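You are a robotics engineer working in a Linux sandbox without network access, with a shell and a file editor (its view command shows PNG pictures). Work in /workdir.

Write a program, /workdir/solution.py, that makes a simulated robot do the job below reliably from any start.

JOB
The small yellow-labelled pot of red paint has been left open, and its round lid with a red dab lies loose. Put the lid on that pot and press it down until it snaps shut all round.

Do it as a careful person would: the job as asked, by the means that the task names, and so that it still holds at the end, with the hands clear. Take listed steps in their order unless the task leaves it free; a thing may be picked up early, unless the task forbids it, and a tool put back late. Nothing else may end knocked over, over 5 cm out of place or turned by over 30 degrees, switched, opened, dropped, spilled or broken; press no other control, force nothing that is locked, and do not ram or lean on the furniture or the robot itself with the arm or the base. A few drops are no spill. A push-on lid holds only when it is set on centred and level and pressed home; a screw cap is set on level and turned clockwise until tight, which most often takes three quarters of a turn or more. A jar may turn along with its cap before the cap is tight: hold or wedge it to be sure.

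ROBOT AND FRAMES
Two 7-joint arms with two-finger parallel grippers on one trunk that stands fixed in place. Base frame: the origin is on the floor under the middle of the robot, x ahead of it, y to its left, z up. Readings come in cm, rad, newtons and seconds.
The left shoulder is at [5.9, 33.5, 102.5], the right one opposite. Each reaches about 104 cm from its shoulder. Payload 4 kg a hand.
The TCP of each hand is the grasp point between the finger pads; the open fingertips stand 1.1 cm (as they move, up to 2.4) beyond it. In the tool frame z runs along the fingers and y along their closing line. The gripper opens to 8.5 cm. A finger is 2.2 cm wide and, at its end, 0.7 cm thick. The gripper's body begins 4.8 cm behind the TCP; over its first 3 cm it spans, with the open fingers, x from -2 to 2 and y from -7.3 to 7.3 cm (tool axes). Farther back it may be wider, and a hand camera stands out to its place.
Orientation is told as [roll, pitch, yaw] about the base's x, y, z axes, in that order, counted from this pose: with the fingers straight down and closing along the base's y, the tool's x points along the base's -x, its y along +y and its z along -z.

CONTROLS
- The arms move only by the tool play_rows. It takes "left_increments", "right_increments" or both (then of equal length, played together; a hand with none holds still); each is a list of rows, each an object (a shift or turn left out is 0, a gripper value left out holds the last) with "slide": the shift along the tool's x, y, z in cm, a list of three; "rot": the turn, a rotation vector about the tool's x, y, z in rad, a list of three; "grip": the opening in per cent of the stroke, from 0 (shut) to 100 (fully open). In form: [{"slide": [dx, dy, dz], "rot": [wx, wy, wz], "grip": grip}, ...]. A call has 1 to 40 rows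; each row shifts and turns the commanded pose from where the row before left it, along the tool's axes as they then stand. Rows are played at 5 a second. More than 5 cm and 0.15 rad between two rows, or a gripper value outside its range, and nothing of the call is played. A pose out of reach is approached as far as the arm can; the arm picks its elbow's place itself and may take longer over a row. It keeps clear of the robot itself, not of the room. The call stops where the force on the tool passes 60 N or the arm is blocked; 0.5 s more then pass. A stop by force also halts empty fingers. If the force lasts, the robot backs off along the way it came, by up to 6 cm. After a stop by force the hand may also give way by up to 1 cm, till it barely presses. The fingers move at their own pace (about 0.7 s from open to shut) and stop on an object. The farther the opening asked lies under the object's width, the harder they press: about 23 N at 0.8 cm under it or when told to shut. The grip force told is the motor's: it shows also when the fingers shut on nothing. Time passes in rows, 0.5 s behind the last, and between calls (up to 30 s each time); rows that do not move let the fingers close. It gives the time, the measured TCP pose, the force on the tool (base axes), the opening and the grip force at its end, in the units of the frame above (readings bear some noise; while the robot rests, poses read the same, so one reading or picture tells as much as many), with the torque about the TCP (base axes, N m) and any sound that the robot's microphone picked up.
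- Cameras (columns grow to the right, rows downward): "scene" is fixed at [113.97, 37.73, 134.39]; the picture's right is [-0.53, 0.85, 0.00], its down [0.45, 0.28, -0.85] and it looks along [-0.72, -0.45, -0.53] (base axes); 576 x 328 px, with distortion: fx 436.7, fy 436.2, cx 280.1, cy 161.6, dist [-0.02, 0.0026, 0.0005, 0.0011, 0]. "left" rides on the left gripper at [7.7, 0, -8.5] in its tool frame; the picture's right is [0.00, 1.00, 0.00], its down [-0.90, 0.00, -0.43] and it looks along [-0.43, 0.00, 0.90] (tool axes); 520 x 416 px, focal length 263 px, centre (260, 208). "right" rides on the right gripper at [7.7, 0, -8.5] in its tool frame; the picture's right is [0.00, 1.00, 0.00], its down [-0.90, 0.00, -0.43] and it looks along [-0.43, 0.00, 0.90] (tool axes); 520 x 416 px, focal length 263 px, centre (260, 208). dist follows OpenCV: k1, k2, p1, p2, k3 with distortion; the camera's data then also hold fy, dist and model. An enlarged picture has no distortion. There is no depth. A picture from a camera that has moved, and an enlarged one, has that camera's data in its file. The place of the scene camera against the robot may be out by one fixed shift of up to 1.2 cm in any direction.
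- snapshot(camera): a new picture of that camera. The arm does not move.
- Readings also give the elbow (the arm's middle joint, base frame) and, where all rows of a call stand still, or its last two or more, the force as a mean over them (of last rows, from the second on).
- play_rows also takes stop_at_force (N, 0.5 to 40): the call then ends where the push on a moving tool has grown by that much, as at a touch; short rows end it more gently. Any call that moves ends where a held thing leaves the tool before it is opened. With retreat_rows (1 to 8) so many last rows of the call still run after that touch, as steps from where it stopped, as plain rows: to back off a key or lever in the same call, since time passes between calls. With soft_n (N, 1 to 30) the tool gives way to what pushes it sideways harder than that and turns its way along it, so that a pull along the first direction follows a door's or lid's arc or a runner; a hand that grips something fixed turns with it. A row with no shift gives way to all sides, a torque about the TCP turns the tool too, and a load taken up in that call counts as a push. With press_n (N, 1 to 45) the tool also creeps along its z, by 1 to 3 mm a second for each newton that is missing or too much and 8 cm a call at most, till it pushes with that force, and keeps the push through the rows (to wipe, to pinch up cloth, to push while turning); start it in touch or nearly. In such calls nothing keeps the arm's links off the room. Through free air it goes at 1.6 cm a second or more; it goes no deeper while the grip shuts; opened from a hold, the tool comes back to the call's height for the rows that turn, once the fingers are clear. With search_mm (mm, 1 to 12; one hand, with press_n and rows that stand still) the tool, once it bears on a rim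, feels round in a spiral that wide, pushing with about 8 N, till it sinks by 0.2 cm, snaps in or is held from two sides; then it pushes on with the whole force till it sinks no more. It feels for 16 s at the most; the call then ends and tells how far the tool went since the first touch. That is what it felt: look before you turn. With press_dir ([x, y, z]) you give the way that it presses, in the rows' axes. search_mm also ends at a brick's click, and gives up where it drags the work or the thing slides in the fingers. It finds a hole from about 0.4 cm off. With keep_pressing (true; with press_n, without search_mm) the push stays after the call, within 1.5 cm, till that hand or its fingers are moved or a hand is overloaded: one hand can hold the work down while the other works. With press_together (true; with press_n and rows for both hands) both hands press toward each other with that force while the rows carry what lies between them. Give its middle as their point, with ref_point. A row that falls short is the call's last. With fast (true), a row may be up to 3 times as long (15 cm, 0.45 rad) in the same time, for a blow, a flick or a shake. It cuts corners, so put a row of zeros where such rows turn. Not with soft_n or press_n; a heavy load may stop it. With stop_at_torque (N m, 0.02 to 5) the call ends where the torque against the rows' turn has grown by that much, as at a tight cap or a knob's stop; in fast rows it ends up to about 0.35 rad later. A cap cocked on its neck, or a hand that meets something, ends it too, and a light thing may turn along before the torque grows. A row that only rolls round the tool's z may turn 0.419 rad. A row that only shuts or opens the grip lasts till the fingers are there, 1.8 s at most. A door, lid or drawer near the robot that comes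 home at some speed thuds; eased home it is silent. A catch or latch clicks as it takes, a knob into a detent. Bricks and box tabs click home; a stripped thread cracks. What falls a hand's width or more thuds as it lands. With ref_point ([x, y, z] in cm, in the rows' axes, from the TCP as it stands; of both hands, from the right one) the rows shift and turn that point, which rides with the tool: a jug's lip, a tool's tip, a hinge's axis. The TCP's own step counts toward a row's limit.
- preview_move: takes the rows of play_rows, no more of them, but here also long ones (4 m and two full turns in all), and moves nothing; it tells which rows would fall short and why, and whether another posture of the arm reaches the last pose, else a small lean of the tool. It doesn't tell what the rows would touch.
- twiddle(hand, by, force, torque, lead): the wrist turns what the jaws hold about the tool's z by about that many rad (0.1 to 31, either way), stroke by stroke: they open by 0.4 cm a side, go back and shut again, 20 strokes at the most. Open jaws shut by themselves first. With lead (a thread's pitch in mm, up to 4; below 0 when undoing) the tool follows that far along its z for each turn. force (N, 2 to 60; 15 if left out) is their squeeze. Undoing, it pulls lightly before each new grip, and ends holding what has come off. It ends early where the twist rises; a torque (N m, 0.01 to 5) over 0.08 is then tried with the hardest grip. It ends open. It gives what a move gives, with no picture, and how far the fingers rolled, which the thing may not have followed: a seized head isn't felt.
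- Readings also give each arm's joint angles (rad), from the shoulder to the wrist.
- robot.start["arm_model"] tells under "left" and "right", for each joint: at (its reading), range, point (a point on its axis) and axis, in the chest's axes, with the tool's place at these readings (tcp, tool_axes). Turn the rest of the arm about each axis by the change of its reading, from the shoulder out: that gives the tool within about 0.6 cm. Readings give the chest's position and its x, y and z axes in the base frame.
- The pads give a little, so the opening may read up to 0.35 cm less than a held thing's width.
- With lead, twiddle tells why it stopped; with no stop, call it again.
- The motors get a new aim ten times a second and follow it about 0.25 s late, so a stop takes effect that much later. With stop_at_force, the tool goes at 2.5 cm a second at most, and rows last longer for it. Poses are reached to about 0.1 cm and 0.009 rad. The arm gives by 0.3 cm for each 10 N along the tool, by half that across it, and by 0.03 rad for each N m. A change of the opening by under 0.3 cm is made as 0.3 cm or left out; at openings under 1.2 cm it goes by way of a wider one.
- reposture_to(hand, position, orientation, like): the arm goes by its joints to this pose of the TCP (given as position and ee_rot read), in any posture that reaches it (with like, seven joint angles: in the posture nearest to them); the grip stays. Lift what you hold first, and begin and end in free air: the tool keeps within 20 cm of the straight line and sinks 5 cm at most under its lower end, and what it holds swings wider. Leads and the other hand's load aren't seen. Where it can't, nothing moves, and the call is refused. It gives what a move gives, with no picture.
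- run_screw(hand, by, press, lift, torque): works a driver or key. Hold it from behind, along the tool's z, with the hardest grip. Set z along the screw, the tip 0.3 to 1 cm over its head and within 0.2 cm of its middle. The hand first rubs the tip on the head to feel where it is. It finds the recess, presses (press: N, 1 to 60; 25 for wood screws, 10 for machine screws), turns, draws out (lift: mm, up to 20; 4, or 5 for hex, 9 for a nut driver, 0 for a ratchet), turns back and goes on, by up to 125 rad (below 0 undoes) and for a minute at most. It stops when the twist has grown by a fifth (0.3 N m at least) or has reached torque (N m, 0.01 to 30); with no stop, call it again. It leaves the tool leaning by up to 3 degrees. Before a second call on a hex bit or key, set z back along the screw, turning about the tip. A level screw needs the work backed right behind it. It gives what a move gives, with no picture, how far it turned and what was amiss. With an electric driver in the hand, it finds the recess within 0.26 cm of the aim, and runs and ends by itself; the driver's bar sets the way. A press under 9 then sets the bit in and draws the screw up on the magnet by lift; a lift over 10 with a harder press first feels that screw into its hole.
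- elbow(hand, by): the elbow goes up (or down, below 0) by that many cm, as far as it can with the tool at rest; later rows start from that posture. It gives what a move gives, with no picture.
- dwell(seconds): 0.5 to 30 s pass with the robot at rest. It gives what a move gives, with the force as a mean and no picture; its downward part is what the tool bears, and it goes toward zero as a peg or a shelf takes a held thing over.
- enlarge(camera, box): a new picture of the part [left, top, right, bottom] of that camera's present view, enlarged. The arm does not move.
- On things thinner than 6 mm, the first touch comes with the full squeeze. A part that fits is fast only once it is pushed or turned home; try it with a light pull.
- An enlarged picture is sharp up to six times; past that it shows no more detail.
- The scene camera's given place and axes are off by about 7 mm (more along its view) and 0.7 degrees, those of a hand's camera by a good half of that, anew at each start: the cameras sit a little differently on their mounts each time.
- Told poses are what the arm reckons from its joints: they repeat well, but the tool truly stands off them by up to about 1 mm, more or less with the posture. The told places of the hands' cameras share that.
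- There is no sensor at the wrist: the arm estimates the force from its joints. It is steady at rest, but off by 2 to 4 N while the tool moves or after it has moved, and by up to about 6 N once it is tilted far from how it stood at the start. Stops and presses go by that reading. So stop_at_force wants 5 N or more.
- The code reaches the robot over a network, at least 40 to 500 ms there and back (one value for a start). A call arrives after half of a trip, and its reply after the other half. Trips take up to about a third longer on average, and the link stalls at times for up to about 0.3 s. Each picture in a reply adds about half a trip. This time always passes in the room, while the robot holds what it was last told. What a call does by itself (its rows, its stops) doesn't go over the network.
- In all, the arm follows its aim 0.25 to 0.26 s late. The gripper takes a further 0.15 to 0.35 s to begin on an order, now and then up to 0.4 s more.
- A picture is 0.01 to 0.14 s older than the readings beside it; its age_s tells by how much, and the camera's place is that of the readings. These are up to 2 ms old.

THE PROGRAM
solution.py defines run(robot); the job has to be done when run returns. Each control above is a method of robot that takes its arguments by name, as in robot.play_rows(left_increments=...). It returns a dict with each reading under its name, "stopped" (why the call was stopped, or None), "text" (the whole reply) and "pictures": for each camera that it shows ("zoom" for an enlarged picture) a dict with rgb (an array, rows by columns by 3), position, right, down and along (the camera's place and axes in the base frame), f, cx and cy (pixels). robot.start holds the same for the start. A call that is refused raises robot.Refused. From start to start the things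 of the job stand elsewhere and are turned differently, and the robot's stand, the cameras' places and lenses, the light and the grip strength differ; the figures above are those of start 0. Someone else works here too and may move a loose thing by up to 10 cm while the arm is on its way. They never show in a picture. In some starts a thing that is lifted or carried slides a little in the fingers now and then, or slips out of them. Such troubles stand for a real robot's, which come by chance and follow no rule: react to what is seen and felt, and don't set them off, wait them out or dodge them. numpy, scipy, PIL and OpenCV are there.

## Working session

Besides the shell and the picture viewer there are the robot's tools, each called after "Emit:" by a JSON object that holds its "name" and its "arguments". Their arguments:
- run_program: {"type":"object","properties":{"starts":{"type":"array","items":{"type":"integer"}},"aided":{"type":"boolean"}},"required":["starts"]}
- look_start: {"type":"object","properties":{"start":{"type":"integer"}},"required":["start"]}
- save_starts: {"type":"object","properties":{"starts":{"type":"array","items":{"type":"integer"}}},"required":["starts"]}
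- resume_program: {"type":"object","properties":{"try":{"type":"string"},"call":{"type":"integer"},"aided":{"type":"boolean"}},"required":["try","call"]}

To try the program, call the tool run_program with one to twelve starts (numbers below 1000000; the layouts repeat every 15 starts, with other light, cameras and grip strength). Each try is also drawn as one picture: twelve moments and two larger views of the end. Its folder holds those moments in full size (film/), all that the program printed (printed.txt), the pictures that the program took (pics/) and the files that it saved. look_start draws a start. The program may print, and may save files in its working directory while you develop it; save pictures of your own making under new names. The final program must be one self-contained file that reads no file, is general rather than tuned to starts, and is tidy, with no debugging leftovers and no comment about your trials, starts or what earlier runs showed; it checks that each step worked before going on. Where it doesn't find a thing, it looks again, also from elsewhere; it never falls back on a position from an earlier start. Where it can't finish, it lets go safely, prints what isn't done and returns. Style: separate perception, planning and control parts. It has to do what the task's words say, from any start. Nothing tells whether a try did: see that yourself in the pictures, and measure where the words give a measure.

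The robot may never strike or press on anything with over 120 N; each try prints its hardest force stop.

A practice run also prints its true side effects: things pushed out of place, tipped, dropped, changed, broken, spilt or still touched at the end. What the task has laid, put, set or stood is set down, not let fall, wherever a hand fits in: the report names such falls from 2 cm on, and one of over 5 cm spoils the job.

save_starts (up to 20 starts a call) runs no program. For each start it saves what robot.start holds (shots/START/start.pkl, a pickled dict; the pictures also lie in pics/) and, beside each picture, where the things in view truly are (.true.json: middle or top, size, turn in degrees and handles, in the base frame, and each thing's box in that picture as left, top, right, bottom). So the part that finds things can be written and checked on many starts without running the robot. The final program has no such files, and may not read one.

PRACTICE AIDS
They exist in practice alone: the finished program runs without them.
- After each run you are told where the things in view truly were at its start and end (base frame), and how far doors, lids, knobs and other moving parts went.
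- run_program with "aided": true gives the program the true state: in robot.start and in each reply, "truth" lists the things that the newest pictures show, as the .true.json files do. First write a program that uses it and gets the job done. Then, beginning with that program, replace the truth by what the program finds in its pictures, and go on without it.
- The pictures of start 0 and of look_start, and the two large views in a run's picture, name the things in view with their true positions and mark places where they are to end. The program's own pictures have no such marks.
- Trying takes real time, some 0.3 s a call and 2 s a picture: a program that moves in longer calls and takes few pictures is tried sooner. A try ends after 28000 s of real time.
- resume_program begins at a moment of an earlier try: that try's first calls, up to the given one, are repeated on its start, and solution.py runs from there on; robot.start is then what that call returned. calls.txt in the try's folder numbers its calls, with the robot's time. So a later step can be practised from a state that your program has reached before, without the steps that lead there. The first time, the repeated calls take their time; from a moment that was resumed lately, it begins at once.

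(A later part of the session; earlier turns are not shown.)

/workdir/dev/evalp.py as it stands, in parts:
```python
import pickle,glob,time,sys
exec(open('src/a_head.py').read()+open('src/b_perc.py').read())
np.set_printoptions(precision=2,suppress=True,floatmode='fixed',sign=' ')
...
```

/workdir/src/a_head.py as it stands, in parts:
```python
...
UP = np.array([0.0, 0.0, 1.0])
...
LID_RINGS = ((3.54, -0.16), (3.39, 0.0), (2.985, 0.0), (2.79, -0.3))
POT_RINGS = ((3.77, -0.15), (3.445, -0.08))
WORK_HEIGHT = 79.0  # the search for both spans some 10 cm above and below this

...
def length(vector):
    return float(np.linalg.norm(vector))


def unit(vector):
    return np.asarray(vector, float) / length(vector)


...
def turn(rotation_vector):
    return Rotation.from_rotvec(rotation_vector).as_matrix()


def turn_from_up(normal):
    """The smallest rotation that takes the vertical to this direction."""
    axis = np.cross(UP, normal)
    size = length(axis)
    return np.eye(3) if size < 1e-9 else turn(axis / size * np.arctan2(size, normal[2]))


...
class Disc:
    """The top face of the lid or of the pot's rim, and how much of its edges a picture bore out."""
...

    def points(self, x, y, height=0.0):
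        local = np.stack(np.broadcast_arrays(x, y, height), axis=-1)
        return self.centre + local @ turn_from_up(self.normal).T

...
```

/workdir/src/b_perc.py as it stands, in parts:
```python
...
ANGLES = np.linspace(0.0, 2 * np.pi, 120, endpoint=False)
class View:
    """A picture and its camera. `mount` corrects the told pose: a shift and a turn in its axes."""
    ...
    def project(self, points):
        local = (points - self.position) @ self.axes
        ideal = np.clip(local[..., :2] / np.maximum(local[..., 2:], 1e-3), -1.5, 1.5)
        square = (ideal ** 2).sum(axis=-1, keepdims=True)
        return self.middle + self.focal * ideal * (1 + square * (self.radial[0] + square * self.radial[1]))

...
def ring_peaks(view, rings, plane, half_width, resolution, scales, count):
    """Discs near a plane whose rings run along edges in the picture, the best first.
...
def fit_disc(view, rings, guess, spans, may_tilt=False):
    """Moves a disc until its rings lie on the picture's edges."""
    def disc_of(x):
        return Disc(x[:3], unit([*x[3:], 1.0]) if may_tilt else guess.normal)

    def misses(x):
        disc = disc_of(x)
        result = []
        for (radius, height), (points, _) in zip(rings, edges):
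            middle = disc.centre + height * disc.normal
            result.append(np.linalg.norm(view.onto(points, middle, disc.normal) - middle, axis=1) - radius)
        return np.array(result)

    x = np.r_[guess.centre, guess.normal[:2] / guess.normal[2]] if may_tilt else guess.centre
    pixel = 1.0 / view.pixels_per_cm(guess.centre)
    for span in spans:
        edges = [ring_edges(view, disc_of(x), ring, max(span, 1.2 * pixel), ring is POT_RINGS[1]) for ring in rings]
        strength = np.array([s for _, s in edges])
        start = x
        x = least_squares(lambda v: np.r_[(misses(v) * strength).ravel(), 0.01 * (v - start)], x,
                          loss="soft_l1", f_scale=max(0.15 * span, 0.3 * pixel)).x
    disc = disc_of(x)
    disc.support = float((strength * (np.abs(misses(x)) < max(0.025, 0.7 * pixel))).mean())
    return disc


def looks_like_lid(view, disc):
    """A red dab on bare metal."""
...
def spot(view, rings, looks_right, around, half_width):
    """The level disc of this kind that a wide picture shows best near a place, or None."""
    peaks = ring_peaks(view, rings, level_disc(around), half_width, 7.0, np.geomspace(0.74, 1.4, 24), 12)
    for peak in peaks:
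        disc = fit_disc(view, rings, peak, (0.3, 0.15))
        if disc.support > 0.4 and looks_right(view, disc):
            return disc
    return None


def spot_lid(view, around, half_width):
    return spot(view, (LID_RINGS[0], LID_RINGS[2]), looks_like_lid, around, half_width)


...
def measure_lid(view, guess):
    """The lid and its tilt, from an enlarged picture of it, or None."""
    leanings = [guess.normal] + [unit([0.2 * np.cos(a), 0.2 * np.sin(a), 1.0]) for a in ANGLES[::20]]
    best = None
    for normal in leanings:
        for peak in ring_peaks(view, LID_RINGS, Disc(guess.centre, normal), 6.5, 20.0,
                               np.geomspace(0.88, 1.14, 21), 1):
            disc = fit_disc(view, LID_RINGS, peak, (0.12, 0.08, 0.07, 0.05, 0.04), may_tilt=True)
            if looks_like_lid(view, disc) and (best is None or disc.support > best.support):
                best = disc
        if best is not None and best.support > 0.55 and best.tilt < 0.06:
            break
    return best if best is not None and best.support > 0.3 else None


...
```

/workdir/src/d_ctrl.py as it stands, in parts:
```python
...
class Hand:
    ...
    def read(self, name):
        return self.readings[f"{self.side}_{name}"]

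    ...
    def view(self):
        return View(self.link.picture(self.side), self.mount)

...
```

Emit:
{"name": "run_program", "arguments": {"starts": [120,121,122,123,124,125,126,127,128,129,130,131], "aided": true}}

```text
start 120: the program ran to its end; ended at 104 s after 61 calls; force stops 0; side effects: none; picture: runs/015_start120/film.png
truly, at the start (base frame, cm): red paint pot middle [76.5, -7.2, 80.0], turned -111.0 degrees; gift tag middle [73.8, -36.5, 80.8], turned -82.0 degrees; folded apron middle [74.0, -33.6, 79.0], turned -90.0 degrees; plywood board middle [73.3, -32.9, 76.5], turned -93.0 degrees
truly, at the end (base frame, cm): red paint pot middle [76.5, -7.2, 80.0], turned -111.0 degrees; red paint pot lid middle [72.9, -9.6, 80.5], turned -57.0 degrees; folded apron middle [74.0, -33.6, 79.0], turned -90.0 degrees; plywood board middle [73.3, -32.9, 76.5], turned -93.0 degrees; gift tag middle [73.8, -36.5, 80.8], turned -82.0 degrees; flowered beaker middle [94.7, -23.3, 81.1], turned -65.0 degrees; white paint brush middle [97.6, -22.7, 85.9], turned -78.0 degrees
drop 2.9 [73.8, -8.2, 83.3] 0
Starting over: dropped.
Starting over: stopped in row 3 (right hand): the held thing left the tool; the commanded pose is now the measured one.
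Not done: the lid is not shut on the pot, because the lid was not found.

start 121: the program ran to its end; ended at 90 s after 68 calls; force stops 0; side effects: none; picture: runs/015_start121/film.png
truly, at the start (base frame, cm): red paint pot middle [84.9, -17.4, 80.0], turned -103.0 degrees
truly, at the end (base frame, cm): red paint pot middle [84.9, -17.4, 80.0], turned -103.0 degrees; red paint pot lid middle [84.9, -17.5, 83.0], turned -105.0 degrees; folded apron middle [79.0, -38.6, 79.0], turned -90.0 degrees; plywood board middle [78.3, -37.9, 76.5], turned -93.0 degrees; gift tag middle [78.8, -41.5, 80.8], turned -82.0 degrees
drop 2.9 [82.0, -18.0, 83.3] 0
Starting over: dropped.
Done: the lid was heard to snap, and sits centred and level on the pot.

start 122: the program ran to its end; ended at 87 s after 65 calls; force stops 0; side effects: none; picture: runs/015_start122/film.png
truly, at the start (base frame, cm): red paint pot middle [74.7, -15.2, 80.0], turned 19.0 degrees; red paint pot lid middle [72.0, 7.0, 76.4], turned -90.0 degrees
truly, at the end (base frame, cm): red paint pot middle [74.7, -15.2, 80.0], turned 20.0 degrees; red paint pot lid middle [74.7, -15.2, 82.9], turned -106.0 degrees; folded apron middle [74.0, -33.6, 79.0], turned -90.0 degrees; plywood board middle [73.3, -32.9, 76.5], turned -93.0 degrees; gift tag middle [73.8, -36.5, 80.8], turned -82.0 degrees; flowered beaker middle [94.7, -23.3, 81.1], turned -65.0 degrees; white paint brush middle [97.6, -22.7, 85.9], turned -78.0 degrees
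drop 1.9 [72.8, -15.9, 83.3] 0
Starting over: dropped.
Done: the lid was heard to snap, and sits centred and level on the pot.

start 123: the program ran to its end; ended at 122 s after 70 calls; force stops 0; side effects: none; picture: runs/015_start123/film.png
truly, at the start (base frame, cm): red paint pot middle [83.9, -8.5, 80.0], turned 109.0 degrees; gift tag middle [78.8, -36.5, 80.8], turned -82.0 degrees; folded apron middle [79.0, -33.6, 79.0], turned -90.0 degrees; red paint pot lid middle [77.0, 7.0, 76.4], turned -90.0 degrees; plywood board middle [78.3, -32.9, 76.5], turned -93.0 degrees
truly, at the end (base frame, cm): red paint pot middle [84.4, -8.3, 80.0], turned 109.0 degrees; red paint pot lid middle [84.4, -8.3, 82.9], turned -103.0 degrees; folded apron middle [79.1, -33.6, 79.0], turned -90.0 degrees; plywood board middle [78.3, -32.9, 76.5], turned -93.0 degrees; gift tag middle [78.8, -36.5, 80.8], turned -82.0 degrees
drop 1.4 [82.9, -8.9, 83.2] 17
Starting over: dropped.
Done: the lid was heard to snap, and sits centred and level on the pot.

start 124: the program ran to its end; ended at 89 s after 65 calls; force stops 0; side effects: none; picture: runs/015_start124/film.png
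truly, at the start (base frame, cm): red paint pot middle [85.9, -10.1, 80.0], turned -112.0 degrees; red paint pot lid middle [77.0, 7.0, 76.4], turned -90.0 degrees; gift tag middle [78.8, -36.5, 80.8], turned -82.0 degrees; folded apron middle [79.0, -33.6, 79.0], turned -90.0 degrees; plywood board middle [78.3, -32.9, 76.5], turned -93.0 degrees
truly, at the end (base frame, cm): red paint pot middle [85.9, -10.1, 80.0], turned -112.0 degrees; red paint pot lid middle [85.9, -10.1, 82.9], turned -102.0 degrees; folded apron middle [79.0, -33.6, 79.0], turned -90.0 degrees; plywood board middle [78.3, -32.9, 76.5], turned -93.0 degrees; gift tag middle [78.8, -36.5, 80.8], turned -82.0 degrees
drop 2.9 [83.1, -11.0, 83.3] 0
Starting over: dropped.
Done: the lid was heard to snap, and sits centred and level on the pot.

start 125: the program ran to its end; ended at 84 s after 65 calls; force stops 0; side effects: none; picture: runs/015_start125/film.png
truly, at the start (base frame, cm): red paint pot middle [76.8, -13.3, 80.0], turned 64.0 degrees; gift tag middle [78.8, -36.5, 80.8], turned -82.0 degrees; folded apron middle [79.1, -33.6, 79.0], turned -90.0 degrees; red paint pot lid middle [77.0, 7.0, 76.4], turned -90.0 degrees; plywood board middle [78.3, -32.9, 76.5], turned -93.0 degrees
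truly, at the end (base frame, cm): red paint pot middle [76.7, -13.3, 80.0], turned 64.0 degrees; red paint pot lid middle [76.7, -13.3, 82.9], turned -102.0 degrees; folded apron middle [79.1, -33.6, 79.0], turned -90.0 degrees; plywood board middle [78.4, -32.9, 76.5], turned -93.0 degrees; gift tag middle [78.8, -36.5, 80.8], turned -82.0 degrees
drop 2.4 [74.5, -14.0, 83.3] 0
Starting over: dropped.
Done: the lid was heard to snap, and sits centred and level on the pot.

start 126: the program ran to its end; ended at 74 s after 51 calls; force stops 0; side effects: none; picture: runs/015_start126/film.png
truly, at the start (base frame, cm): red paint pot middle [74.6, -10.7, 80.0], turned -76.0 degrees; red paint pot lid middle [82.0, 12.0, 76.4], turned -90.0 degrees
truly, at the end (base frame, cm): red paint pot middle [74.6, -10.7, 80.0], turned -76.0 degrees; red paint pot lid middle [69.8, -12.3, 79.2], turned -88.0 degrees; folded apron middle [84.1, -28.6, 79.0], turned -90.0 degrees; gift tag middle [83.8, -31.5, 80.8], turned -82.0 degrees; plywood board middle [83.4, -27.9, 76.5], turned -93.0 degrees
drop 6.5 [69.8, -12.3, 79.2] 65
Starting over: dropped.
Starting over: the lid is not where it was last seen.
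Not done: the lid is not shut on the pot, because neither hand can take the lid to the pot.

start 127: the program ran to its end; ended at 84 s after 59 calls; force stops 0; side effects: none; picture: runs/015_start127/film.png
truly, at the start (base frame, cm): red paint pot middle [83.2, -12.7, 80.0], turned -69.0 degrees; folded apron middle [74.1, -38.6, 79.0], turned -90.0 degrees; gift tag middle [73.8, -41.5, 80.8], turned -82.0 degrees; plywood board middle [73.4, -37.9, 76.5], turned -93.0 degrees; red paint pot lid middle [72.0, 2.0, 76.4], turned -90.0 degrees
truly, at the end (base frame, cm): red paint pot middle [83.2, -12.7, 80.0], turned -69.0 degrees; red paint pot lid middle [83.2, -12.7, 82.9], turned -103.0 degrees; folded apron middle [74.1, -38.6, 79.0], turned -90.0 degrees; plywood board middle [73.4, -37.9, 76.5], turned -93.0 degrees; gift tag middle [73.8, -41.5, 80.8], turned -82.0 degrees; flowered beaker middle [94.7, -28.3, 81.1], turned -65.0 degrees; white paint brush middle [97.6, -27.7, 85.9], turned -78.0 degrees
drop 0.6 [82.6, -12.8, 83.1] 8
Starting over: dropped.
Done: the lid was heard to snap, and sits centred and level on the pot.

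start 128: the program ran to its end; ended at 96 s after 65 calls; force stops 0; side effects: none; picture: runs/015_start128/film.png
truly, at the start (base frame, cm): red paint pot middle [85.6, -15.0, 80.0], turned -165.0 degrees; red paint pot lid middle [82.0, 2.0, 76.4], turned -90.0 degrees
truly, at the end (base frame, cm): red paint pot middle [85.6, -15.0, 80.0], turned -165.0 degrees; red paint pot lid middle [85.6, -15.0, 82.9], turned -105.0 degrees; folded apron middle [84.0, -38.6, 79.0], turned -90.0 degrees; plywood board middle [83.3, -37.9, 76.5], turned -93.0 degrees
drop 2.9 [82.7, -15.6, 83.3] 0
Starting over: dropped.
Done: the lid was heard to snap, and sits centred and level on the pot.

start 129: the program ran to its end; ended at 107 s after 64 calls; force stops 0; side effects: none; picture: runs/015_start129/film.png
truly, at the start (base frame, cm): red paint pot middle [76.7, -14.7, 80.0], turned -7.0 degrees; red paint pot lid middle [72.0, 7.0, 76.4], turned -90.0 degrees
truly, at the end (base frame, cm): red paint pot middle [76.7, -14.7, 80.0], turned -7.0 degrees; red paint pot lid middle [71.2, -16.3, 79.7], turned -96.0 degrees; folded apron middle [74.0, -33.6, 79.0], turned -90.0 degrees; plywood board middle [73.3, -32.9, 76.5], turned -93.0 degrees; gift tag middle [73.8, -36.5, 80.8], turned -82.0 degrees; flowered beaker middle [94.7, -23.3, 81.1], turned -65.0 degrees; white paint brush middle [97.6, -22.7, 85.9], turned -78.0 degrees
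drop 6.5 [71.2, -16.3, 79.7] 51
Starting over: dropped.
Starting over: the lid is not where it was last seen.
Starting over: the lid is not where it was last seen.
Not done: the lid is not shut on the pot, because the lid was not found.

start 130: the program ran to its end; ended at 161 s after 118 calls; force stops 0; side effects: none; picture: runs/015_start130/film.png
truly, at the start (base frame, cm): red paint pot middle [85.6, -7.8, 80.0], turned 117.0 degrees; red paint pot lid middle [82.0, 12.0, 76.4], turned -90.0 degrees
truly, at the end (base frame, cm): red paint pot middle [85.5, -8.1, 80.0], turned 117.0 degrees; red paint pot lid middle [80.5, 6.2, 76.4], turned -81.0 degrees; folded apron middle [84.0, -28.9, 79.0], turned -90.0 degrees; gift tag middle [83.8, -31.8, 80.8], turned -82.0 degrees; plywood board middle [83.3, -28.2, 76.5], turned -93.0 degrees
Starting over: stopped in row 5 (right hand): the held thing left the tool; the commanded pose is now the measured one.
Starting over: the fingers did not close on the lid.
Starting over: the fingers did not close on the lid.
Starting over: the fingers did not close on the lid.
Starting over: the fingers did not close on the lid.
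Starting over: the fingers did not close on the lid.
Starting over: the fingers did not close on the lid.
Starting over: the fingers did not close on the lid.
Not done: the lid is not shut on the pot, because 8 attempts failed.

start 131: the program ran to its end; ended at 162 s after 105 calls; force stops 0; side effects: none; picture: runs/015_start131/film.png
truly, at the start (base frame, cm): red paint pot middle [81.8, -15.6, 80.0], turned -59.0 degrees; red paint pot lid middle [82.0, 7.0, 76.4], turned -90.0 degrees
truly, at the end (base frame, cm): red paint pot middle [81.8, -15.6, 80.0], turned -59.0 degrees; red paint pot lid middle [76.5, -17.0, 80.0], turned -100.0 degrees; folded apron middle [84.0, -33.6, 79.0], turned -90.0 degrees; plywood board middle [83.3, -32.9, 76.5], turned -93.0 degrees; gift tag middle [83.8, -36.5, 80.8], turned -82.0 degrees
drop 2.9 [76.5, -17.0, 80.0] 56
Starting over: dropped.
Starting over: the lid is not where it was last seen.
Starting over: the lid is not where it was last seen.
Starting over: the lid is not where it was last seen.
Starting over: the lid is not where it was last seen.
Starting over: the lid is not where it was last seen.
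Starting over: the lid is not where it was last seen.
Starting over: the lid is not where it was last seen.
Not done: the lid is not shut on the pot, because 8 attempts failed.
```

```bash
cd /workdir && sed -n '/^20 /,/^46 /p' runs/015_start130/trace.txt | grep -vE "^[0-9]+ (view|enlarged)" | cut -c1-215; echo; sed -n '/--- dropped/,/^46 /p' runs/015_start120/trace.txt | grep -vE "^[0-9]+ (view|enlarged)" | cut -c1-215; ls runs/015_start130/pics | tail -4; ls runs/015_start131/pics | tail -4; ls runs/015_start126/pics | tail -4;  ls runs/015_start129/pics | grep png | tr '\n' ' '
```

```text
20 grip<pick_up r p[81.74, 11.92, 78.04] rot[0.004, 0.639, -2.599] F[-1.6, -0.9, 1.6] gap 6.97/22 | pot [85.6, -7.8, 80.0]/0 lid [82.0, 12.0, 76.5]/2
21 move<rise<go<carry r p[81.77, 11.88, 86.33] rot[0.004, 0.639, -2.599] F[-0.7, -0.3, -0.5] gap 6.97/23 | pot [85.6, -7.8, 80.0]/0 lid [82.1, 11.9, 84.7]/2
22 move<go<carry<measure_rim r p[79.47, 0.88, 86.5] rot[0.004, 0.644, -2.705] F[-0.7, -0.2, -0.1] gap 6.04/0 STOP and): the held thing left the tool; t HEARD: THUD | pot [85.6, -7.8, 80.0]/0 lid [80.7, 6.3, 76.4]/0
23 grip<let_go r p[79.46, 0.9, 86.5] rot[0.005, 0.642, -2.705] F[-1.2, -0.6, -0.2] gap 8.53/0 | pot [85.6, -7.8, 80.0]/0 lid [80.7, 6.3, 76.4]/0
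24 move<rise<let_go r p[79.49, 0.83, 88.43] rot[0.005, 0.644, -2.705] F[-0.1, 0.8, -0.6] gap 8.53/0 | pot [85.6, -7.8, 80.0]/0 lid [80.7, 6.3, 76.4]/0
      spot_lid 0.6s [80.42  6.40 76.53] tilt 0.0 s0.82 err [-0.28  0.10 -0.27]
      measure_lid 0.3s [80.45  6.35 76.77] tilt 0.4 s1.00 err [-0.25  0.04 -0.03]
27 move<go<examine r p[79.07, 5.68, 86.51] rot[-0.002, 0.436, -2.652] F[-1.5, -0.7, -0.2] gap 8.53/0 | pot [85.6, -7.8, 80.0]/0 lid [80.7, 6.3, 76.4]/0
      spot_pot 0.2s None
      spot_lid 0.1s [80.46  6.33 76.60] tilt 0.0 s0.77 err [-0.24  0.03 -0.20]
      measure_lid 0.2s [80.50  6.35 76.79] tilt 0.6 s1.00 err [-0.20  0.05 -0.01]
30 move<go<pick_up r p[80.6, 6.4, 86.44] rot[0.002, 0.492, -2.649] F[-1.2, -0.7, -0.1] gap 8.53/0 | pot [85.6, -7.8, 80.0]/0 lid [80.7, 6.3, 76.4]/0
31 feel_toward<pick_up r p[80.5, 6.33, 80.08] rot[0.002, 0.492, -2.649] F[-0.8, -0.7, -0.8] gap 8.53/0 | pot [85.6, -7.8, 80.0]/0 lid [80.7, 6.3, 76.4]/0
      measure_lid 0.2s [80.54  6.37 76.78] tilt 0.5 s0.96 err [-0.16  0.07 -0.02]
34 feel_toward<pick_up r p[80.55, 6.39, 78.54] rot[0.0, 0.494, -2.653] F[-1.8, -0.2, 0.4] gap 8.53/0 STOP and): the force on the tool changed b | pot [85.6, -7.8, 80.0]/0 lid [80.7, 6.3, 76.4]/0
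35 move<pick_up r p[80.56, 6.35, 79.04] rot[-0.002, 0.494, -2.655] F[-1.3, 0.4, 0.0] gap 8.53/0 | pot [85.6, -7.8, 80.0]/0 lid [80.7, 6.3, 76.4]/0
36 grip<pick_up r p[80.56, 6.35, 79.04] rot[-0.002, 0.494, -2.653] F[-1.2, 0.5, 0.1] gap 6.04/0 | pot [85.6, -7.8, 80.0]/0 lid [80.7, 6.3, 76.4]/0
37 grip<let_go r p[80.56, 6.35, 79.04] rot[-0.002, 0.494, -2.653] F[-1.2, 0.6, 0.1] gap 8.53/0 | pot [85.6, -7.8, 80.0]/0 lid [80.7, 6.3, 76.4]/0
38 move<rise<let_go r p[80.58, 6.37, 88.38] rot[-0.002, 0.494, -2.655] F[-0.7, 0.8, -0.3] gap 8.53/0 | pot [85.6, -7.8, 80.0]/0 lid [80.7, 6.3, 76.4]/0
      spot_lid 0.6s [80.46  6.35 76.65] tilt 0.0 s0.79 err [-0.24  0.05 -0.15]
      measure_lid 0.2s [80.48  6.35 76.78] tilt 0.5 s0.98 err [-0.23  0.05 -0.02]
41 move<go<examine r p[79.16, 5.63, 86.62] rot[0.004, 0.44, -2.643] F[-0.5, -0.4, 0.2] gap 8.53/0 | pot [85.6, -7.8, 80.0]/0 lid [80.7, 6.3, 76.4]/0
      spot_pot 0.2s None
      spot_lid 0.1s [80.37  6.35 76.40] tilt 0.0 s0.74 err [-0.33  0.05 -0.40]
      measure_lid 0.2s [80.48  6.35 76.80] tilt 0.4 s1.00 err [-0.23  0.05 -0.00]
44 move<go<pick_up r p[80.53, 6.31, 86.41] rot[-0.01, 0.492, -2.656] F[-0.9, -0.1, 1.1] gap 8.53/0 | pot [85.6, -7.8, 80.0]/0 lid [80.7, 6.3, 76.4]/0
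45 feel_toward<pick_up r p[80.48, 6.39, 80.02] rot[0.0, 0.494, -2.651] F[-1.1, -0.8, 1.3] gap 8.53/0 | pot [85.6, -7.8, 80.0]/0 lid [80.7, 6.3, 76.4]/0

--- dropped 2.9 {'name': 'red paint pot lid', 'centre': [73.8, -8.2, 83.3], 'size': [7.0, 7.0, 0.8], 'yaw': -99.0, 'tilt': 0, 'foot_top_z': [82.9, 83.7]} [76.5, -7.2, 80.0]
28 grip<let_go r p[74.02, -8.12, 86.83] rot[0.004, 0.372, -2.787] F[0.5, 0.7, 0.9] gap 8.53/0 | pot [76.5, -7.2, 80.0]/0 lid [73.8, -8.2, 83.3]/0
29 move<rise<let_go r p[74.05, -8.08, 88.73] rot[0.004, 0.374, -2.787] F[0.1, -0.8, 0.3] gap 8.53/0 | pot [76.5, -7.2, 80.0]/0 lid [73.8, -8.2, 83.3]/0
      spot_lid 0.6s [73.85 -8.17 83.78] tilt 0.0 s0.89 err [0.05 0.03 0.08]
      measure_lid 0.2s [73.86 -8.17 83.82] tilt 0.2 s0.99 err [0.06 0.03 0.12]
32 move<go<examine r p[72.6, -8.72, 90.26] rot[0.0, 0.361, -2.789] F[0.1, -0.8, 1.0] gap 8.53/0 | pot [76.5, -7.2, 80.0]/0 lid [73.8, -8.2, 83.3]/0
      spot_lid 0.1s [73.84 -8.18 83.77] tilt 0.0 s0.90 err [0.04 0.02 0.07]
      measure_lid 0.2s [73.84 -8.19 83.83] tilt 0.1 s0.97 err [0.04 0.01 0.13]
35 move<go<pick_up r p[73.92, -8.1, 87.03] rot[0.0, 0.361, -2.789] F[-0.2, -0.2, 1.1] gap 8.53/0 | pot [76.5, -7.2, 80.0]/0 lid [73.8, -8.2, 83.3]/0
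36 feel_toward<pick_up r p[73.98, -8.15, 86.91] rot[0.0, 0.361, -2.78] F[-0.6, 0.3, 1.0] gap 8.53/0 | pot [76.5, -7.2, 80.0]/0 lid [73.8, -8.2, 83.3]/0
      measure_lid 0.2s [73.87 -8.15 83.81] tilt 0.1 s0.99 err [0.07 0.05 0.11]
39 feel_toward<pick_up r p[73.98, -8.1, 85.02] rot[0.0, 0.361, -2.789] F[1.3, -0.7, 1.9] gap 8.53/0 | pot [76.5, -7.2, 80.0]/0 lid [73.8, -8.2, 83.3]/0
40 grip<pick_up r p[73.99, -8.1, 85.07] rot[0.0, 0.361, -2.789] F[1.5, -0.8, 2.2] gap 6.92/26 | pot [76.5, -7.2, 80.0]/0 lid [73.8, -8.2, 83.3]/1
41 move<rise<go<carry r p[73.92, -8.13, 86.64] rot[0.0, 0.361, -2.789] F[0.3, 0.2, 1.3] gap 6.92/26 | pot [76.5, -7.2, 80.0]/0 lid [73.7, -8.2, 84.4]/1
42 move<go<carry<measure_rim r p[69.58, -9.74, 86.81] rot[0.0, 0.361, -2.789] F[-0.1, 0.1, 0.1] gap 6.92/26 | pot [76.5, -7.2, 80.0]/0 lid [69.3, -9.8, 84.6]/1
      measure_pot 0.2s [76.60 -7.18 82.99] tilt 0.0 s0.97 err [0.10 0.02 0.09]
45 move<go<carry<hover r p[75.52, -7.54, 86.85] rot[0.006, 0.358, -2.785] F[0.1, -1.1, 0.9] gap 5.85/0 STOP and): the held thing left the tool; t | pot [76.5, -7.2, 80.0]/0 lid [72.9, -9.6, 80.5]/83
46 grip<let_go r p[75.52, -7.53, 86.84] rot[0.007, 0.358, -2.784] F[0.3, -1.3, 1.2] gap 8.53/0 | pot [76.5, -7.2, 80.0]/0 lid [72.9, -9.6, 80.5]/83
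134_right.json
134_right.png
135_zoom.json
135_zoom.png
118_right.json
118_right.png
119_zoom.json
119_zoom.png
057_right.json
057_right.png
058_zoom.json
058_zoom.png
000_left.png 000_right.png 000_scene.png 008_right.png 009_zoom.png 010_right.png 011_zoom.png 014_right.png 015_zoom.png 016_right.png 017_zoom.png 021_right.png 022_zoom.png 028_right.png 030_zoom.png 033_right.png 037_right.png 038_scene.png 040_right.png 041_zoom.png 044_right.png 045_zoom.png 049_right.png 050_scene.png 052_right.png 053_zoom.png 056_right.png 057_zoom.png 061_right.png 062_scene.png 064_right.png 065_zoom.png 068_right.png 071_right.png 073_right.png 076_right.png 
```

```bash
cd /workdir && python3 dev/sheet.py /tmp/a.png 3 runs/015_start130/pics/134_right.png runs/015_start131/pics/118_right.png runs/015_start126/pics/057_right.png runs/015_start129/pics/037_right.png runs/015_start129/pics/040_right.png runs/015_start129/pics/038_scene.png; cat dev/sheet.py
```

```text
import sys
from PIL import Image
out=sys.argv[1]; n=int(sys.argv[2]); ims=[Image.open(f).convert('RGB') for f in sys.argv[3:]]
w=max(i.size[0] for i in ims); h=max(i.size[1] for i in ims)
S=Image.new('RGB',(w*n,h*((len(ims)+n-1)//n)))
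for i,m in enumerate(ims): S.paste(m,((i%n)*w,(i//n)*h))
S.save(out)
```

View /tmp/a.png

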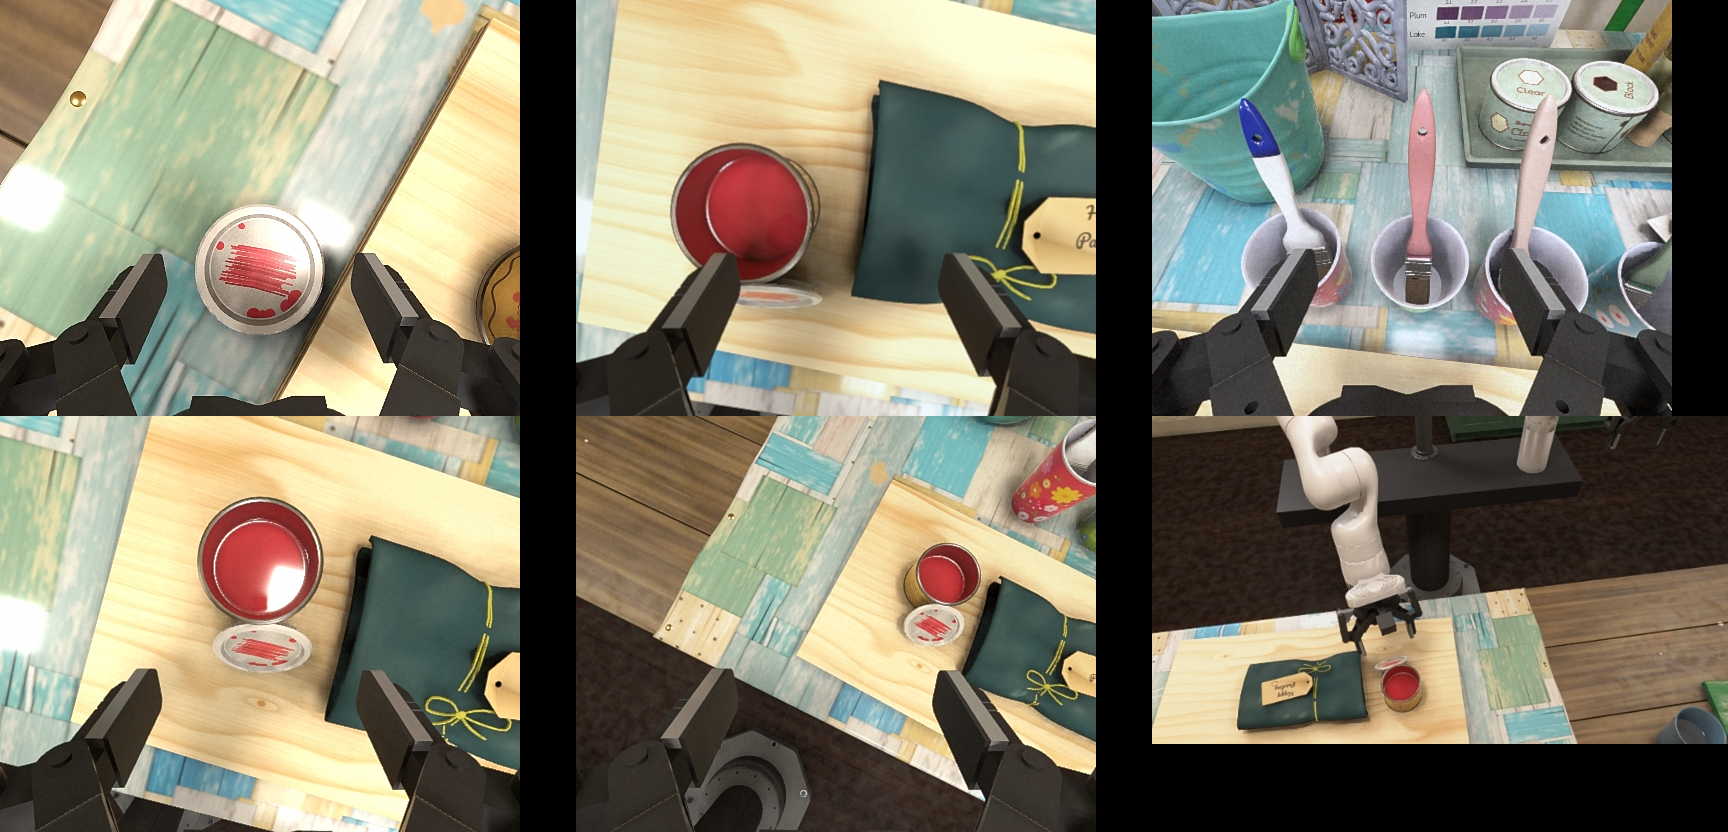

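```bash
cd /workdir && echo "supports of measure_lid (support, |err|):"; grep -h "measure_lid" runs/01[2-5]*/trace.txt | grep err | python3 -c "
import sys,re,numpy as np
R=[]
for l in sys.stdin:
    s=float(re.search(r' s([\d.]+)',l).group(1)); t=float(re.search(r'tilt ([\d.]+)',l).group(1)); e=np.array(re.search(r'err \[(.*)\]',l).group(1).split(),float); R.append((s,t,np.linalg.norm(e)))
R.sort(); print(len(R),[tuple(round(x,2) for x in r) for r in R[:14]])
"; for f in runs/01[2-5]*/trace.txt; do python3 - $f <<'E'
import sys,re
L=[];P=[]
for l in open(sys.argv[1]):
    if 'grip<pick_up' in l: break
    m=re.search(r'lid \[([^\]]*)\]/',l); p=re.search(r'pot \[([^\]]*)\]/',l)
    if m and m.group(1) not in L: L.append(m.group(1))
    if p and p.group(1) not in P: P.append(p.group(1))
if len(L)>1 or len(P)>1: print(sys.argv[1],L,P)
E
done; sed -n '/--- dropped/,$p' runs/015_start123/trace.txt | grep -vE "^[0-9]+ (view|enlarged|grip|move)|spot_" | cut -c1-200; for s in 120 126 129 131; do echo $s; sed -n '/--- dropped/,$p' runs/015_start$s/trace.txt | grep -E "^[0-9]+ (view|move<go<survey)|spot_lid|calib" | cut -c1-90 | head -12; done; cat runs/015_start129/pics/040_right.json
```

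```text
supports of measure_lid (support, |err|):
210 [(0.3, 9.6, np.float64(13.14)), (0.31, 13.0, np.float64(9.79)), (0.31, 13.4, np.float64(10.89)), (0.31, 13.4, np.float64(11.23)), (0.32, 3.1, np.float64(10.86)), (0.32, 3.7, np.float64(10.86)), (0.32, 16.1, np.float64(6.59)), (0.34, 11.7, np.float64(6.59)), (0.35, 10.8, np.float64(0.39)), (0.35, 12.5, np.float64(9.82)), (0.44, 13.2, np.float64(38.59)), (0.48, 0.2, np.float64(37.71)), (0.85, 0.0, np.float64(0.93)), (0.9, 0.2, np.float64(0.31))]
--- dropped 1.4 {'name': 'red paint pot lid', 'centre': [82.9, -8.9, 83.2], 'size': [7.0, 7.0, 0.8], 'yaw': -101.0, 'tilt': 17, 'foot_top_z': [81.4, 84.9]} [83.9, -8.5, 80.0]
      measure_lid 1.7s [83.04 -8.81 83.56] tilt 16.8 s0.98 err [ 0.03  0.05 -0.02]
      measure_lid 1.7s [83.02 -8.80 83.59] tilt 16.8 s0.97 err [0.01 0.06 0.00]
      measure_lid 1.7s [83.03 -8.80 83.59] tilt 16.8 s0.97 err [0.02 0.06 0.01]
      measure_rim_under 0.0s [83.92 -8.46 82.91] tilt 0.0 s0.24 err [0.02 0.04 0.01]
40 feel_toward<push<press_home r p[80.86, -9.59, 86.36] rot[0.007, 0.364, -2.833] F[2.9, 0.1, 0.6] gap 0.00/34 STOP hand): the force on the tool changed  | pot [83.9, -8.5, 80.0]/0 lid [82.8, -8.9, 83
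41 press<push<press_home r p[80.87, -9.57, 86.33] rot[0.007, 0.372, -2.833] F[2.3, -0.9, 5.5] gap 0.00/34 | pot [83.9, -8.5, 80.0]/0 lid [82.8, -8.9, 83.3]/0
42 push<press_home r p[81.77, -9.2, 86.29] rot[0.007, 0.368, -2.833] F[-1.0, -2.7, 5.9] gap 0.00/34 | pot [84.0, -8.5, 80.0]/0 lid [83.6, -8.6, 83.0]/6
43 push<press_home r p[81.88, -9.19, 86.31] rot[0.007, 0.368, -2.831] F[-0.6, -1.9, 5.5] gap 0.00/34 | pot [84.1, -8.4, 80.0]/0 lid [83.7, -8.5, 83.0]/6
44 ease_off<push<press_home r p[82.51, -9.08, 88.69] rot[0.007, 0.365, -2.833] F[2.7, -1.5, 0.4] gap 0.00/35 | pot [84.1, -8.4, 80.0]/0 lid [83.7, -8.6, 83.0]/6
      measure_lid 1.7s [83.81 -8.48 83.48] tilt 5.5 s0.97 err [0.08 0.10 0.08]
      measure_rim_under 0.0s [84.14 -8.37 82.91] tilt 0.0 s0.28 err [0.04 0.03 0.01]
51 feel_toward<push<press_home r p[81.15, -9.47, 86.35] rot[-0.005, 0.36, -2.829] F[1.4, -1.5, 1.1] gap 0.00/34 STOP hand): the force on the tool changed  | pot [84.1, -8.4, 80.0]/0 lid [83.7, -8.6, 8
52 press<push<press_home r p[81.01, -9.5, 85.9] rot[-0.005, 0.362, -2.829] F[0.6, -1.0, 3.1] gap 0.00/34 | pot [84.1, -8.4, 80.0]/0 lid [83.9, -8.5, 83.4]/10
53 push<press_home r p[81.45, -9.41, 85.89] rot[-0.005, 0.36, -2.829] F[0.2, -1.4, 3.5] gap 0.00/34 | pot [84.4, -8.3, 80.0]/0 lid [84.3, -8.4, 83.3]/8
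54 push<press_home r p[81.55, -9.35, 85.91] rot[-0.005, 0.36, -2.829] F[0.2, -1.4, 3.1] gap 0.00/34 | pot [84.4, -8.3, 80.0]/0 lid [84.4, -8.4, 83.3]/8
55 ease_off<push<press_home r p[82.22, -9.04, 88.74] rot[-0.005, 0.36, -2.829] F[1.3, 1.1, -0.2] gap 0.00/35 | pot [84.4, -8.3, 80.0]/0 lid [84.5, -8.3, 83.0]/0
      measure_lid 0.2s [84.53 -8.25 83.47] tilt 0.4 s0.96 err [0.03 0.05 0.07]
      measure_rim_under 0.0s [84.49 -8.28 82.91] tilt 0.0 s0.45 err [0.09 0.02 0.01]
62 feel_toward<push<press_home r p[84.44, -8.3, 86.1] rot[0.0, 0.469, -2.827] F[0.4, -1.0, 0.7] gap 0.00/33 STOP hand): the force on the tool changed  | pot [84.4, -8.3, 80.0]/0 lid [84.5, -8.3, 83.0]
63 press<push<press_home r p[84.39, -8.28, 85.92] rot[0.007, 0.485, -2.826] F[1.7, -1.0, 17.0] gap 0.00/34 HEARD: SNAP | pot [84.4, -8.3, 80.0]/0 lid [84.4, -8.3, 82.9]/0
64 ease_off<push<press_home r p[85.0, -8.15, 88.15] rot[0.005, 0.457, -2.826] F[1.9, -0.6, 0.8] gap 0.00/34 | pot [84.4, -8.3, 80.0]/0 lid [84.4, -8.3, 82.9]/0
      measure_lid 0.3s [84.46 -8.28 83.33] tilt 0.3 s0.96 err [0.06 0.02 0.03]
      measure_rim_under 0.0s [84.45 -8.29 82.91] tilt 0.0 s0.45 err [0.05 0.01 0.01]
120
30 view<find<find_lid | pot [76.5, -7.2, 80.0]/0 lid [73.8, -8.2, 83.3]/0
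      spot_lid 0.6s [73.85 -8.17 83.78] tilt 0.0 s0.89 err [0.05 0.03 0.08]
33 view<examine | pot [76.5, -7.2, 80.0]/0 lid [73.8, -8.2, 83.3]/0
      spot_lid 0.1s [73.84 -8.18 83.77] tilt 0.0 s0.90 err [0.04 0.02 0.07]
37 view<pick_up | pot [76.5, -7.2, 80.0]/0 lid [73.8, -8.2, 83.3]/0
43 view<measure_rim<set_on | pot [76.5, -7.2, 80.0]/0 lid [69.4, -9.8, 84.6]/1
48 view<find<find_lid | pot [76.5, -7.2, 80.0]/0 lid [72.9, -9.6, 80.5]/83
      spot_lid 0.6s None
      spot_lid 0.7s None
50 move<go<survey<find r p[61.07, -7.79, 101.56] rot[0.003, 0.555, -2.709] F[1.0, 1.0, 1.6
51 view<find<find_lid | pot [76.5, -7.2, 80.0]/0 lid [72.9, -9.6, 80.5]/83
      spot_lid 0.7s None
126
30 view<find<find_lid | pot [74.6, -10.7, 80.0]/0 lid [69.8, -12.3, 79.2]/65
      spot_lid 0.6s None
      spot_lid 0.6s [102.87 -20.21  95.58] tilt 0.0 s0.71 err [33.07 -7.91 15.98]
32 move<go<survey<find r p[84.33, -22.65, 101.48] rot[0.007, 0.562, -3.002] F[2.3, 1.1, 2.
33 view<find<find_lid | pot [74.6, -10.7, 80.0]/0 lid [69.8, -12.3, 79.2]/65
      spot_lid 0.6s None
34 move<go<survey<find r p[61.14, -7.81, 101.56] rot[0.0, 0.558, -2.712] F[3.7, 1.7, 2.1] 
35 view<find<find_lid | pot [74.6, -10.7, 80.0]/0 lid [69.8, -12.3, 79.2]/65
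      spot_lid 0.6s [ 71.99 -13.29  67.09] tilt 0.0 s0.41 err [  2.19  -0.99 -12.51]
38 view<examine | pot [74.6, -10.7, 80.0]/0 lid [69.8, -12.3, 79.2]/65
      spot_lid 0.2s None
42 view<find<find_lid | pot [74.6, -10.7, 80.0]/0 lid [69.8, -12.3, 79.2]/65
129
30 view<find<find_lid | pot [76.7, -14.7, 80.0]/0 lid [71.2, -16.3, 79.7]/51
      spot_lid 0.7s None
      spot_lid 0.7s None
32 move<go<survey<find r p[60.97, -7.79, 101.43] rot[0.005, 0.56, -2.698] F[-0.2, 1.7, -1.
33 view<find<find_lid | pot [76.7, -14.7, 80.0]/0 lid [71.2, -16.3, 79.7]/51
      spot_lid 0.6s [ 75.18 -20.84  69.02] tilt 0.0 s0.57 err [  3.98  -4.54 -11.08]
36 view<examine | pot [76.7, -14.7, 80.0]/0 lid [71.2, -16.3, 79.7]/51
      spot_lid 0.2s None
40 view<find<find_lid | pot [76.7, -14.7, 80.0]/0 lid [71.2, -16.3, 79.7]/51
      spot_lid 0.7s None
      spot_lid 0.7s None
42 move<go<survey<find r p[61.14, -7.89, 101.5] rot[-0.002, 0.551, -2.707] F[0.1, 2.8, -2.
131
30 view<find<find_lid | pot [81.8, -15.6, 80.0]/0 lid [76.5, -17.0, 80.0]/56
      spot_lid 0.7s None
      spot_lid 0.8s None
32 move<go<survey<find r p[61.03, -7.7, 101.42] rot[0.003, 0.564, -2.714] F[-1.8, -1.1, 2.
33 view<find<find_lid | pot [81.8, -15.6, 80.0]/0 lid [76.5, -17.0, 80.0]/56
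      spot_lid 0.6s [ 81.29 -20.29  72.33] tilt 0.0 s0.47 err [ 4.79 -3.29 -8.07]
36 view<examine | pot [81.8, -15.6, 80.0]/0 lid [76.5, -17.0, 80.0]/56
      spot_lid 0.2s None
40 view<find<find_lid | pot [81.8, -15.6, 80.0]/0 lid [76.5, -17.0, 80.0]/56
      spot_lid 0.7s None
      spot_lid 0.7s None
42 move<go<survey<find r p[60.97, -7.93, 101.4] rot[-0.003, 0.56, -2.712] F[-1.0, -0.9, 1.
{"position": [62.79, -6.96, 112.69], "right": [0.4249, -0.9052, 0.0053], "down": [-0.899, -0.4227, -0.1149], "along": [0.1062, 0.0441, -0.9934], "f": 262.6, "cx": 260.0, "cy": 208.0, "age_s": 0.071}
```

```bash
cd /workdir && python3 - <<'E'
p='src/b_perc.py'; s=open(p).read()
s=s.replace('''        return Disc(x[:3], unit([*x[3:], 1.0]) if may_tilt else guess.normal)
''','''        return Disc(x[:3], guess.tipped(*x[3:]) if may_tilt else guess.normal)
''')
s=s.replace('''    x = np.r_[guess.centre, guess.normal[:2] / guess.normal[2]] if may_tilt else guess.centre
''','''    x = np.r_[guess.centre, 0.0, 0.0] if may_tilt else guess.centre
''')
s=s.replace('''        if disc.support > 0.4 and looks_right(view, disc):
            return disc
    return None


def spot_lid(view, around, half_width):
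    return spot(view, (LID_RINGS[0], LID_RINGS[2]), looks_like_lid, around, half_width)
''','''        if disc.support > 0.4 and abs(disc.centre[2] - WORK_HEIGHT) < 9.0 and looks_right(view, disc):
            return disc
    return None


def spot_lid(view, around, half_width):
    return spot(view, LID_RINGS[::2], looks_like_lid, around, half_width)


def spot_leaning_lid(view, around):
    """The lid where it leans on something near a place with its face in sight, or None."""
    normals = [turn(angle * UP) @ [np.sin(tilt), 0.0, np.cos(tilt)]
               for tilt in (0.3, 0.6, 0.9, 1.2, 1.5) for angle in ANGLES[::8]]
    peaks = [peak for normal in normals if normal @ unit(view.position - around) > 0.45
             for peak in ring_peaks(view, LID_RINGS[::2], Disc(around, normal), 15.0, 6.0,
                                    np.geomspace(0.78, 1.35, 15), 4)]
    peaks = sorted((peak for peak in peaks if looks_like_lid(view, peak)), key=lambda peak: -peak.support)
    discs = [fit_disc(view, LID_RINGS[::2], peak, (0.3, 0.2, 0.15), may_tilt=True) for peak in peaks[:8]]
    return max((disc for disc in discs if disc.support > 0.45), key=lambda disc: disc.support, default=None)
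''')
s=s.replace('''    leanings = [guess.normal] + [unit([0.2 * np.cos(a), 0.2 * np.sin(a), 1.0]) for a in ANGLES[::20]]
''','''    leanings = [guess.normal] + [guess.tipped(0.2 * np.cos(a), 0.2 * np.sin(a)) for a in ANGLES[::20]]
''')
s=s.replace('''        if best is not None and best.support > 0.55 and best.tilt < 0.06:
            break
    return best if best is not None and best.support > 0.3 else None
''','''        if best is not None and best.support > 0.8 and length(best.normal - guess.normal) < 0.06:
            break
    return best if best is not None and best.support > 0.6 else None
''')
open(p,'w').write(s)
p='src/a_head.py'; s=open(p).read()
s=s.replace('''    def points(self, x, y, height=0.0):''','''    def tipped(self, x, y):
        """A normal that slopes off this one by so much along the disc's own x and y."""
        return turn_from_up(self.normal) @ unit([x, y, 1.0])

    def points(self, x, y, height=0.0):''')
s=s.replace("the search for both spans some 10 cm above and below this","both are searched for within 9 cm of this height")
open(p,'w').write(s)
E
cat > dev/lib.py <<'E'
import pickle,glob,time,sys,json
from PIL import Image
exec(''.join(open('/workdir/src/'+f).read() for f in('a_head.py','b_perc.py','c_plan.py','d_ctrl.py')))
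np.set_printoptions(precision=2,suppress=True,floatmode='fixed',sign=' ',linewidth=200)
def load(f):
    f=f[:-4] if f.endswith('.png') else f
    p=json.load(open(f+'.json')); p={k:np.array(v) if isinstance(v,list) else v for k,v in p.items()}; p['rgb']=np.array(Image.open(f+'.png').convert('RGB')); return p
E
cat > /tmp/t.py <<'E'
exec(open('/workdir/dev/lib.py').read())
import re
for s,pot,lid,t in ((120,(76.5,-7.2),(72.9,-9.6,80.5),83),(126,(74.6,-10.7),(69.8,-12.3,79.2),65),(129,(76.7,-14.7),(71.2,-16.3,79.7),51),(131,(81.8,-15.6),(76.5,-17,80),56)):
    m=re.search(r'calibrate_mount \S+ \[(.*)\]',open(f'runs/015_start{s}/trace.txt').read()); mount=np.array(m.group(1).split(),float)*[1,1,1,0,0,0]
    for f in sorted(glob.glob(f'runs/015_start{s}/pics/*_right.png')):
        n=int(f.split('/')[-1][:3])
        if n<(52 if s==120 else 35) or n>(70 if s==120 else 50): continue
        v=View(load(f),mount); t0=time.time(); d=spot_leaning_lid(v,np.array([*pot,80.]))
        print(s,n,v.position,t,d and (d.centre-.4*d.normal-lid,round(np.degrees(d.tilt)),round(np.degrees(np.arctan2(-d.normal[1],-d.normal[0]))),round(d.support,2)),round(time.time()-t0,1))
E
python3 /tmp/t.py; python3 dev/evalp.py | tail -14 | grep -v time
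```

```text
120 53 [73.46 -8.44 97.38] 83 (array([-3.59, -0.17,  4.04]), 3, -83, 0.6) 2.7
120 59 [79.37 -6.15 99.31] 83 None 2.5
120 62 [ 62.90  -7.06 112.71] 83 None 2.2
120 65 [  65.03   14.28  112.74] 83 None 2.1
120 68 [ 61.33 -27.06 112.81] 83 (array([ 1.75,  2.82, -4.47]), 72, 41, 0.64) 2.2
120 70 [ 47.65  -8.68 112.64] 83 (array([ 0.85,  0.32, -0.47]), 87, 38, 0.57) 2.3
126 36 [ 69.24 -12.73  99.86] 65 None 2.4
126 39 [ 86.06 -22.47 112.74] 65 None 2.5
126 42 [ 62.82  -7.16 112.82] 65 (array([ 1.41, -0.59, -7.95]), 53, 11, 0.61) 2.5
126 45 [ 74.10 -13.07  97.43] 65 None 2.7
126 50 [ 74.06 -13.10  99.26] 65 None 2.5
129 37 [ 74.45 -15.41  98.62] 51 (array([-0.74, -1.86, -8.53]), 35, -8, 0.46) 2.7
129 40 [ 62.70  -6.95 112.10] 51 (array([-0.09, -0.21,  0.01]), 51, 12, 0.94) 2.5
129 44 [ 75.43 -17.47  96.89] 51 None 2.7
129 49 [ 75.42 -17.43  98.61] 51 None 2.6
131 37 [ 80.97 -15.85  99.06] 56 None 2.4
131 40 [ 62.71  -6.84 111.73] 56 (array([ 0.16,  0.15,  0.09]), 56, 9, 0.9) 2.5
131 44 [ 84.34 -19.60  96.49] 56 None 2.5
131 48 [ 84.35 -19.53  98.29] 56 None 2.5
survey lid [ 0.12  0.11 -0.18] [ 0.08  0.13  0.12]
survey [ 0.17 -0.02 -0.13] [ 0.09  0.10  0.17]
lid lid [ 0.03  0.01  0.02] [ 0.05  0.05  0.05]
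lid_low lid [ 0.01 -0.00 -0.00] [ 0.04  0.03  0.05]
held2 lid [-0.01  0.01 -0.00] [ 0.06  0.04  0.05]
pot [ 0.02  0.01  0.01] [ 0.04  0.04  0.07]
rel [ 0.03 -0.00  0.01] [ 0.04  0.04  0.06]
set lid [ 0.02 -0.00  0.01] [ 0.07  0.05  0.05]
```

```bash
cd /workdir && cat > /tmp/t2.py <<'E'
exec(open('/workdir/dev/lib.py').read())
ims=[]
for f,c in (('120/pics/062',(72.9,-9.6,80.5)),('120/pics/070',(72.9,-9.6,80.5)),('126/pics/042',(69.8,-12.3,79.2)),('126/pics/036',(69.8,-12.3,79.2))):
    p=load('runs/015_start'+f+'_right'); u,v=View(p).project(np.array(c)).astype(int)
    im=np.pad(p['rgb'],((80,80),(80,80),(0,0)))[v:v+160,u:u+160]; ims.append(cv2.resize(im,None,fx=2,fy=2,interpolation=cv2.INTER_CUBIC))
Image.fromarray(np.hstack(ims)).save('/tmp/a.png')
E
python3 /tmp/t2.py; tail -1 runs/015_start126/trace.txt | cut -c1-220;  tail -1 runs/015_start120/trace.txt | cut -c1-220
```

```text
51 move<go<withdraw r p[61.08, -7.81, 101.46] rot[0.005, 0.557, -2.711] F[2.9, 0.7, 0.6] gap 8.51/0 | pot [74.6, -10.7, 80.0]/0 lid [69.8, -12.3, 79.2]/65
61 move<go<withdraw r p[61.09, -7.84, 101.52] rot[-0.005, 0.562, -2.714] F[-0.7, 0.4, 1.5] gap 8.53/0 | pot [76.5, -7.2, 80.0]/0 lid [72.9, -9.6, 80.5]/83
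```

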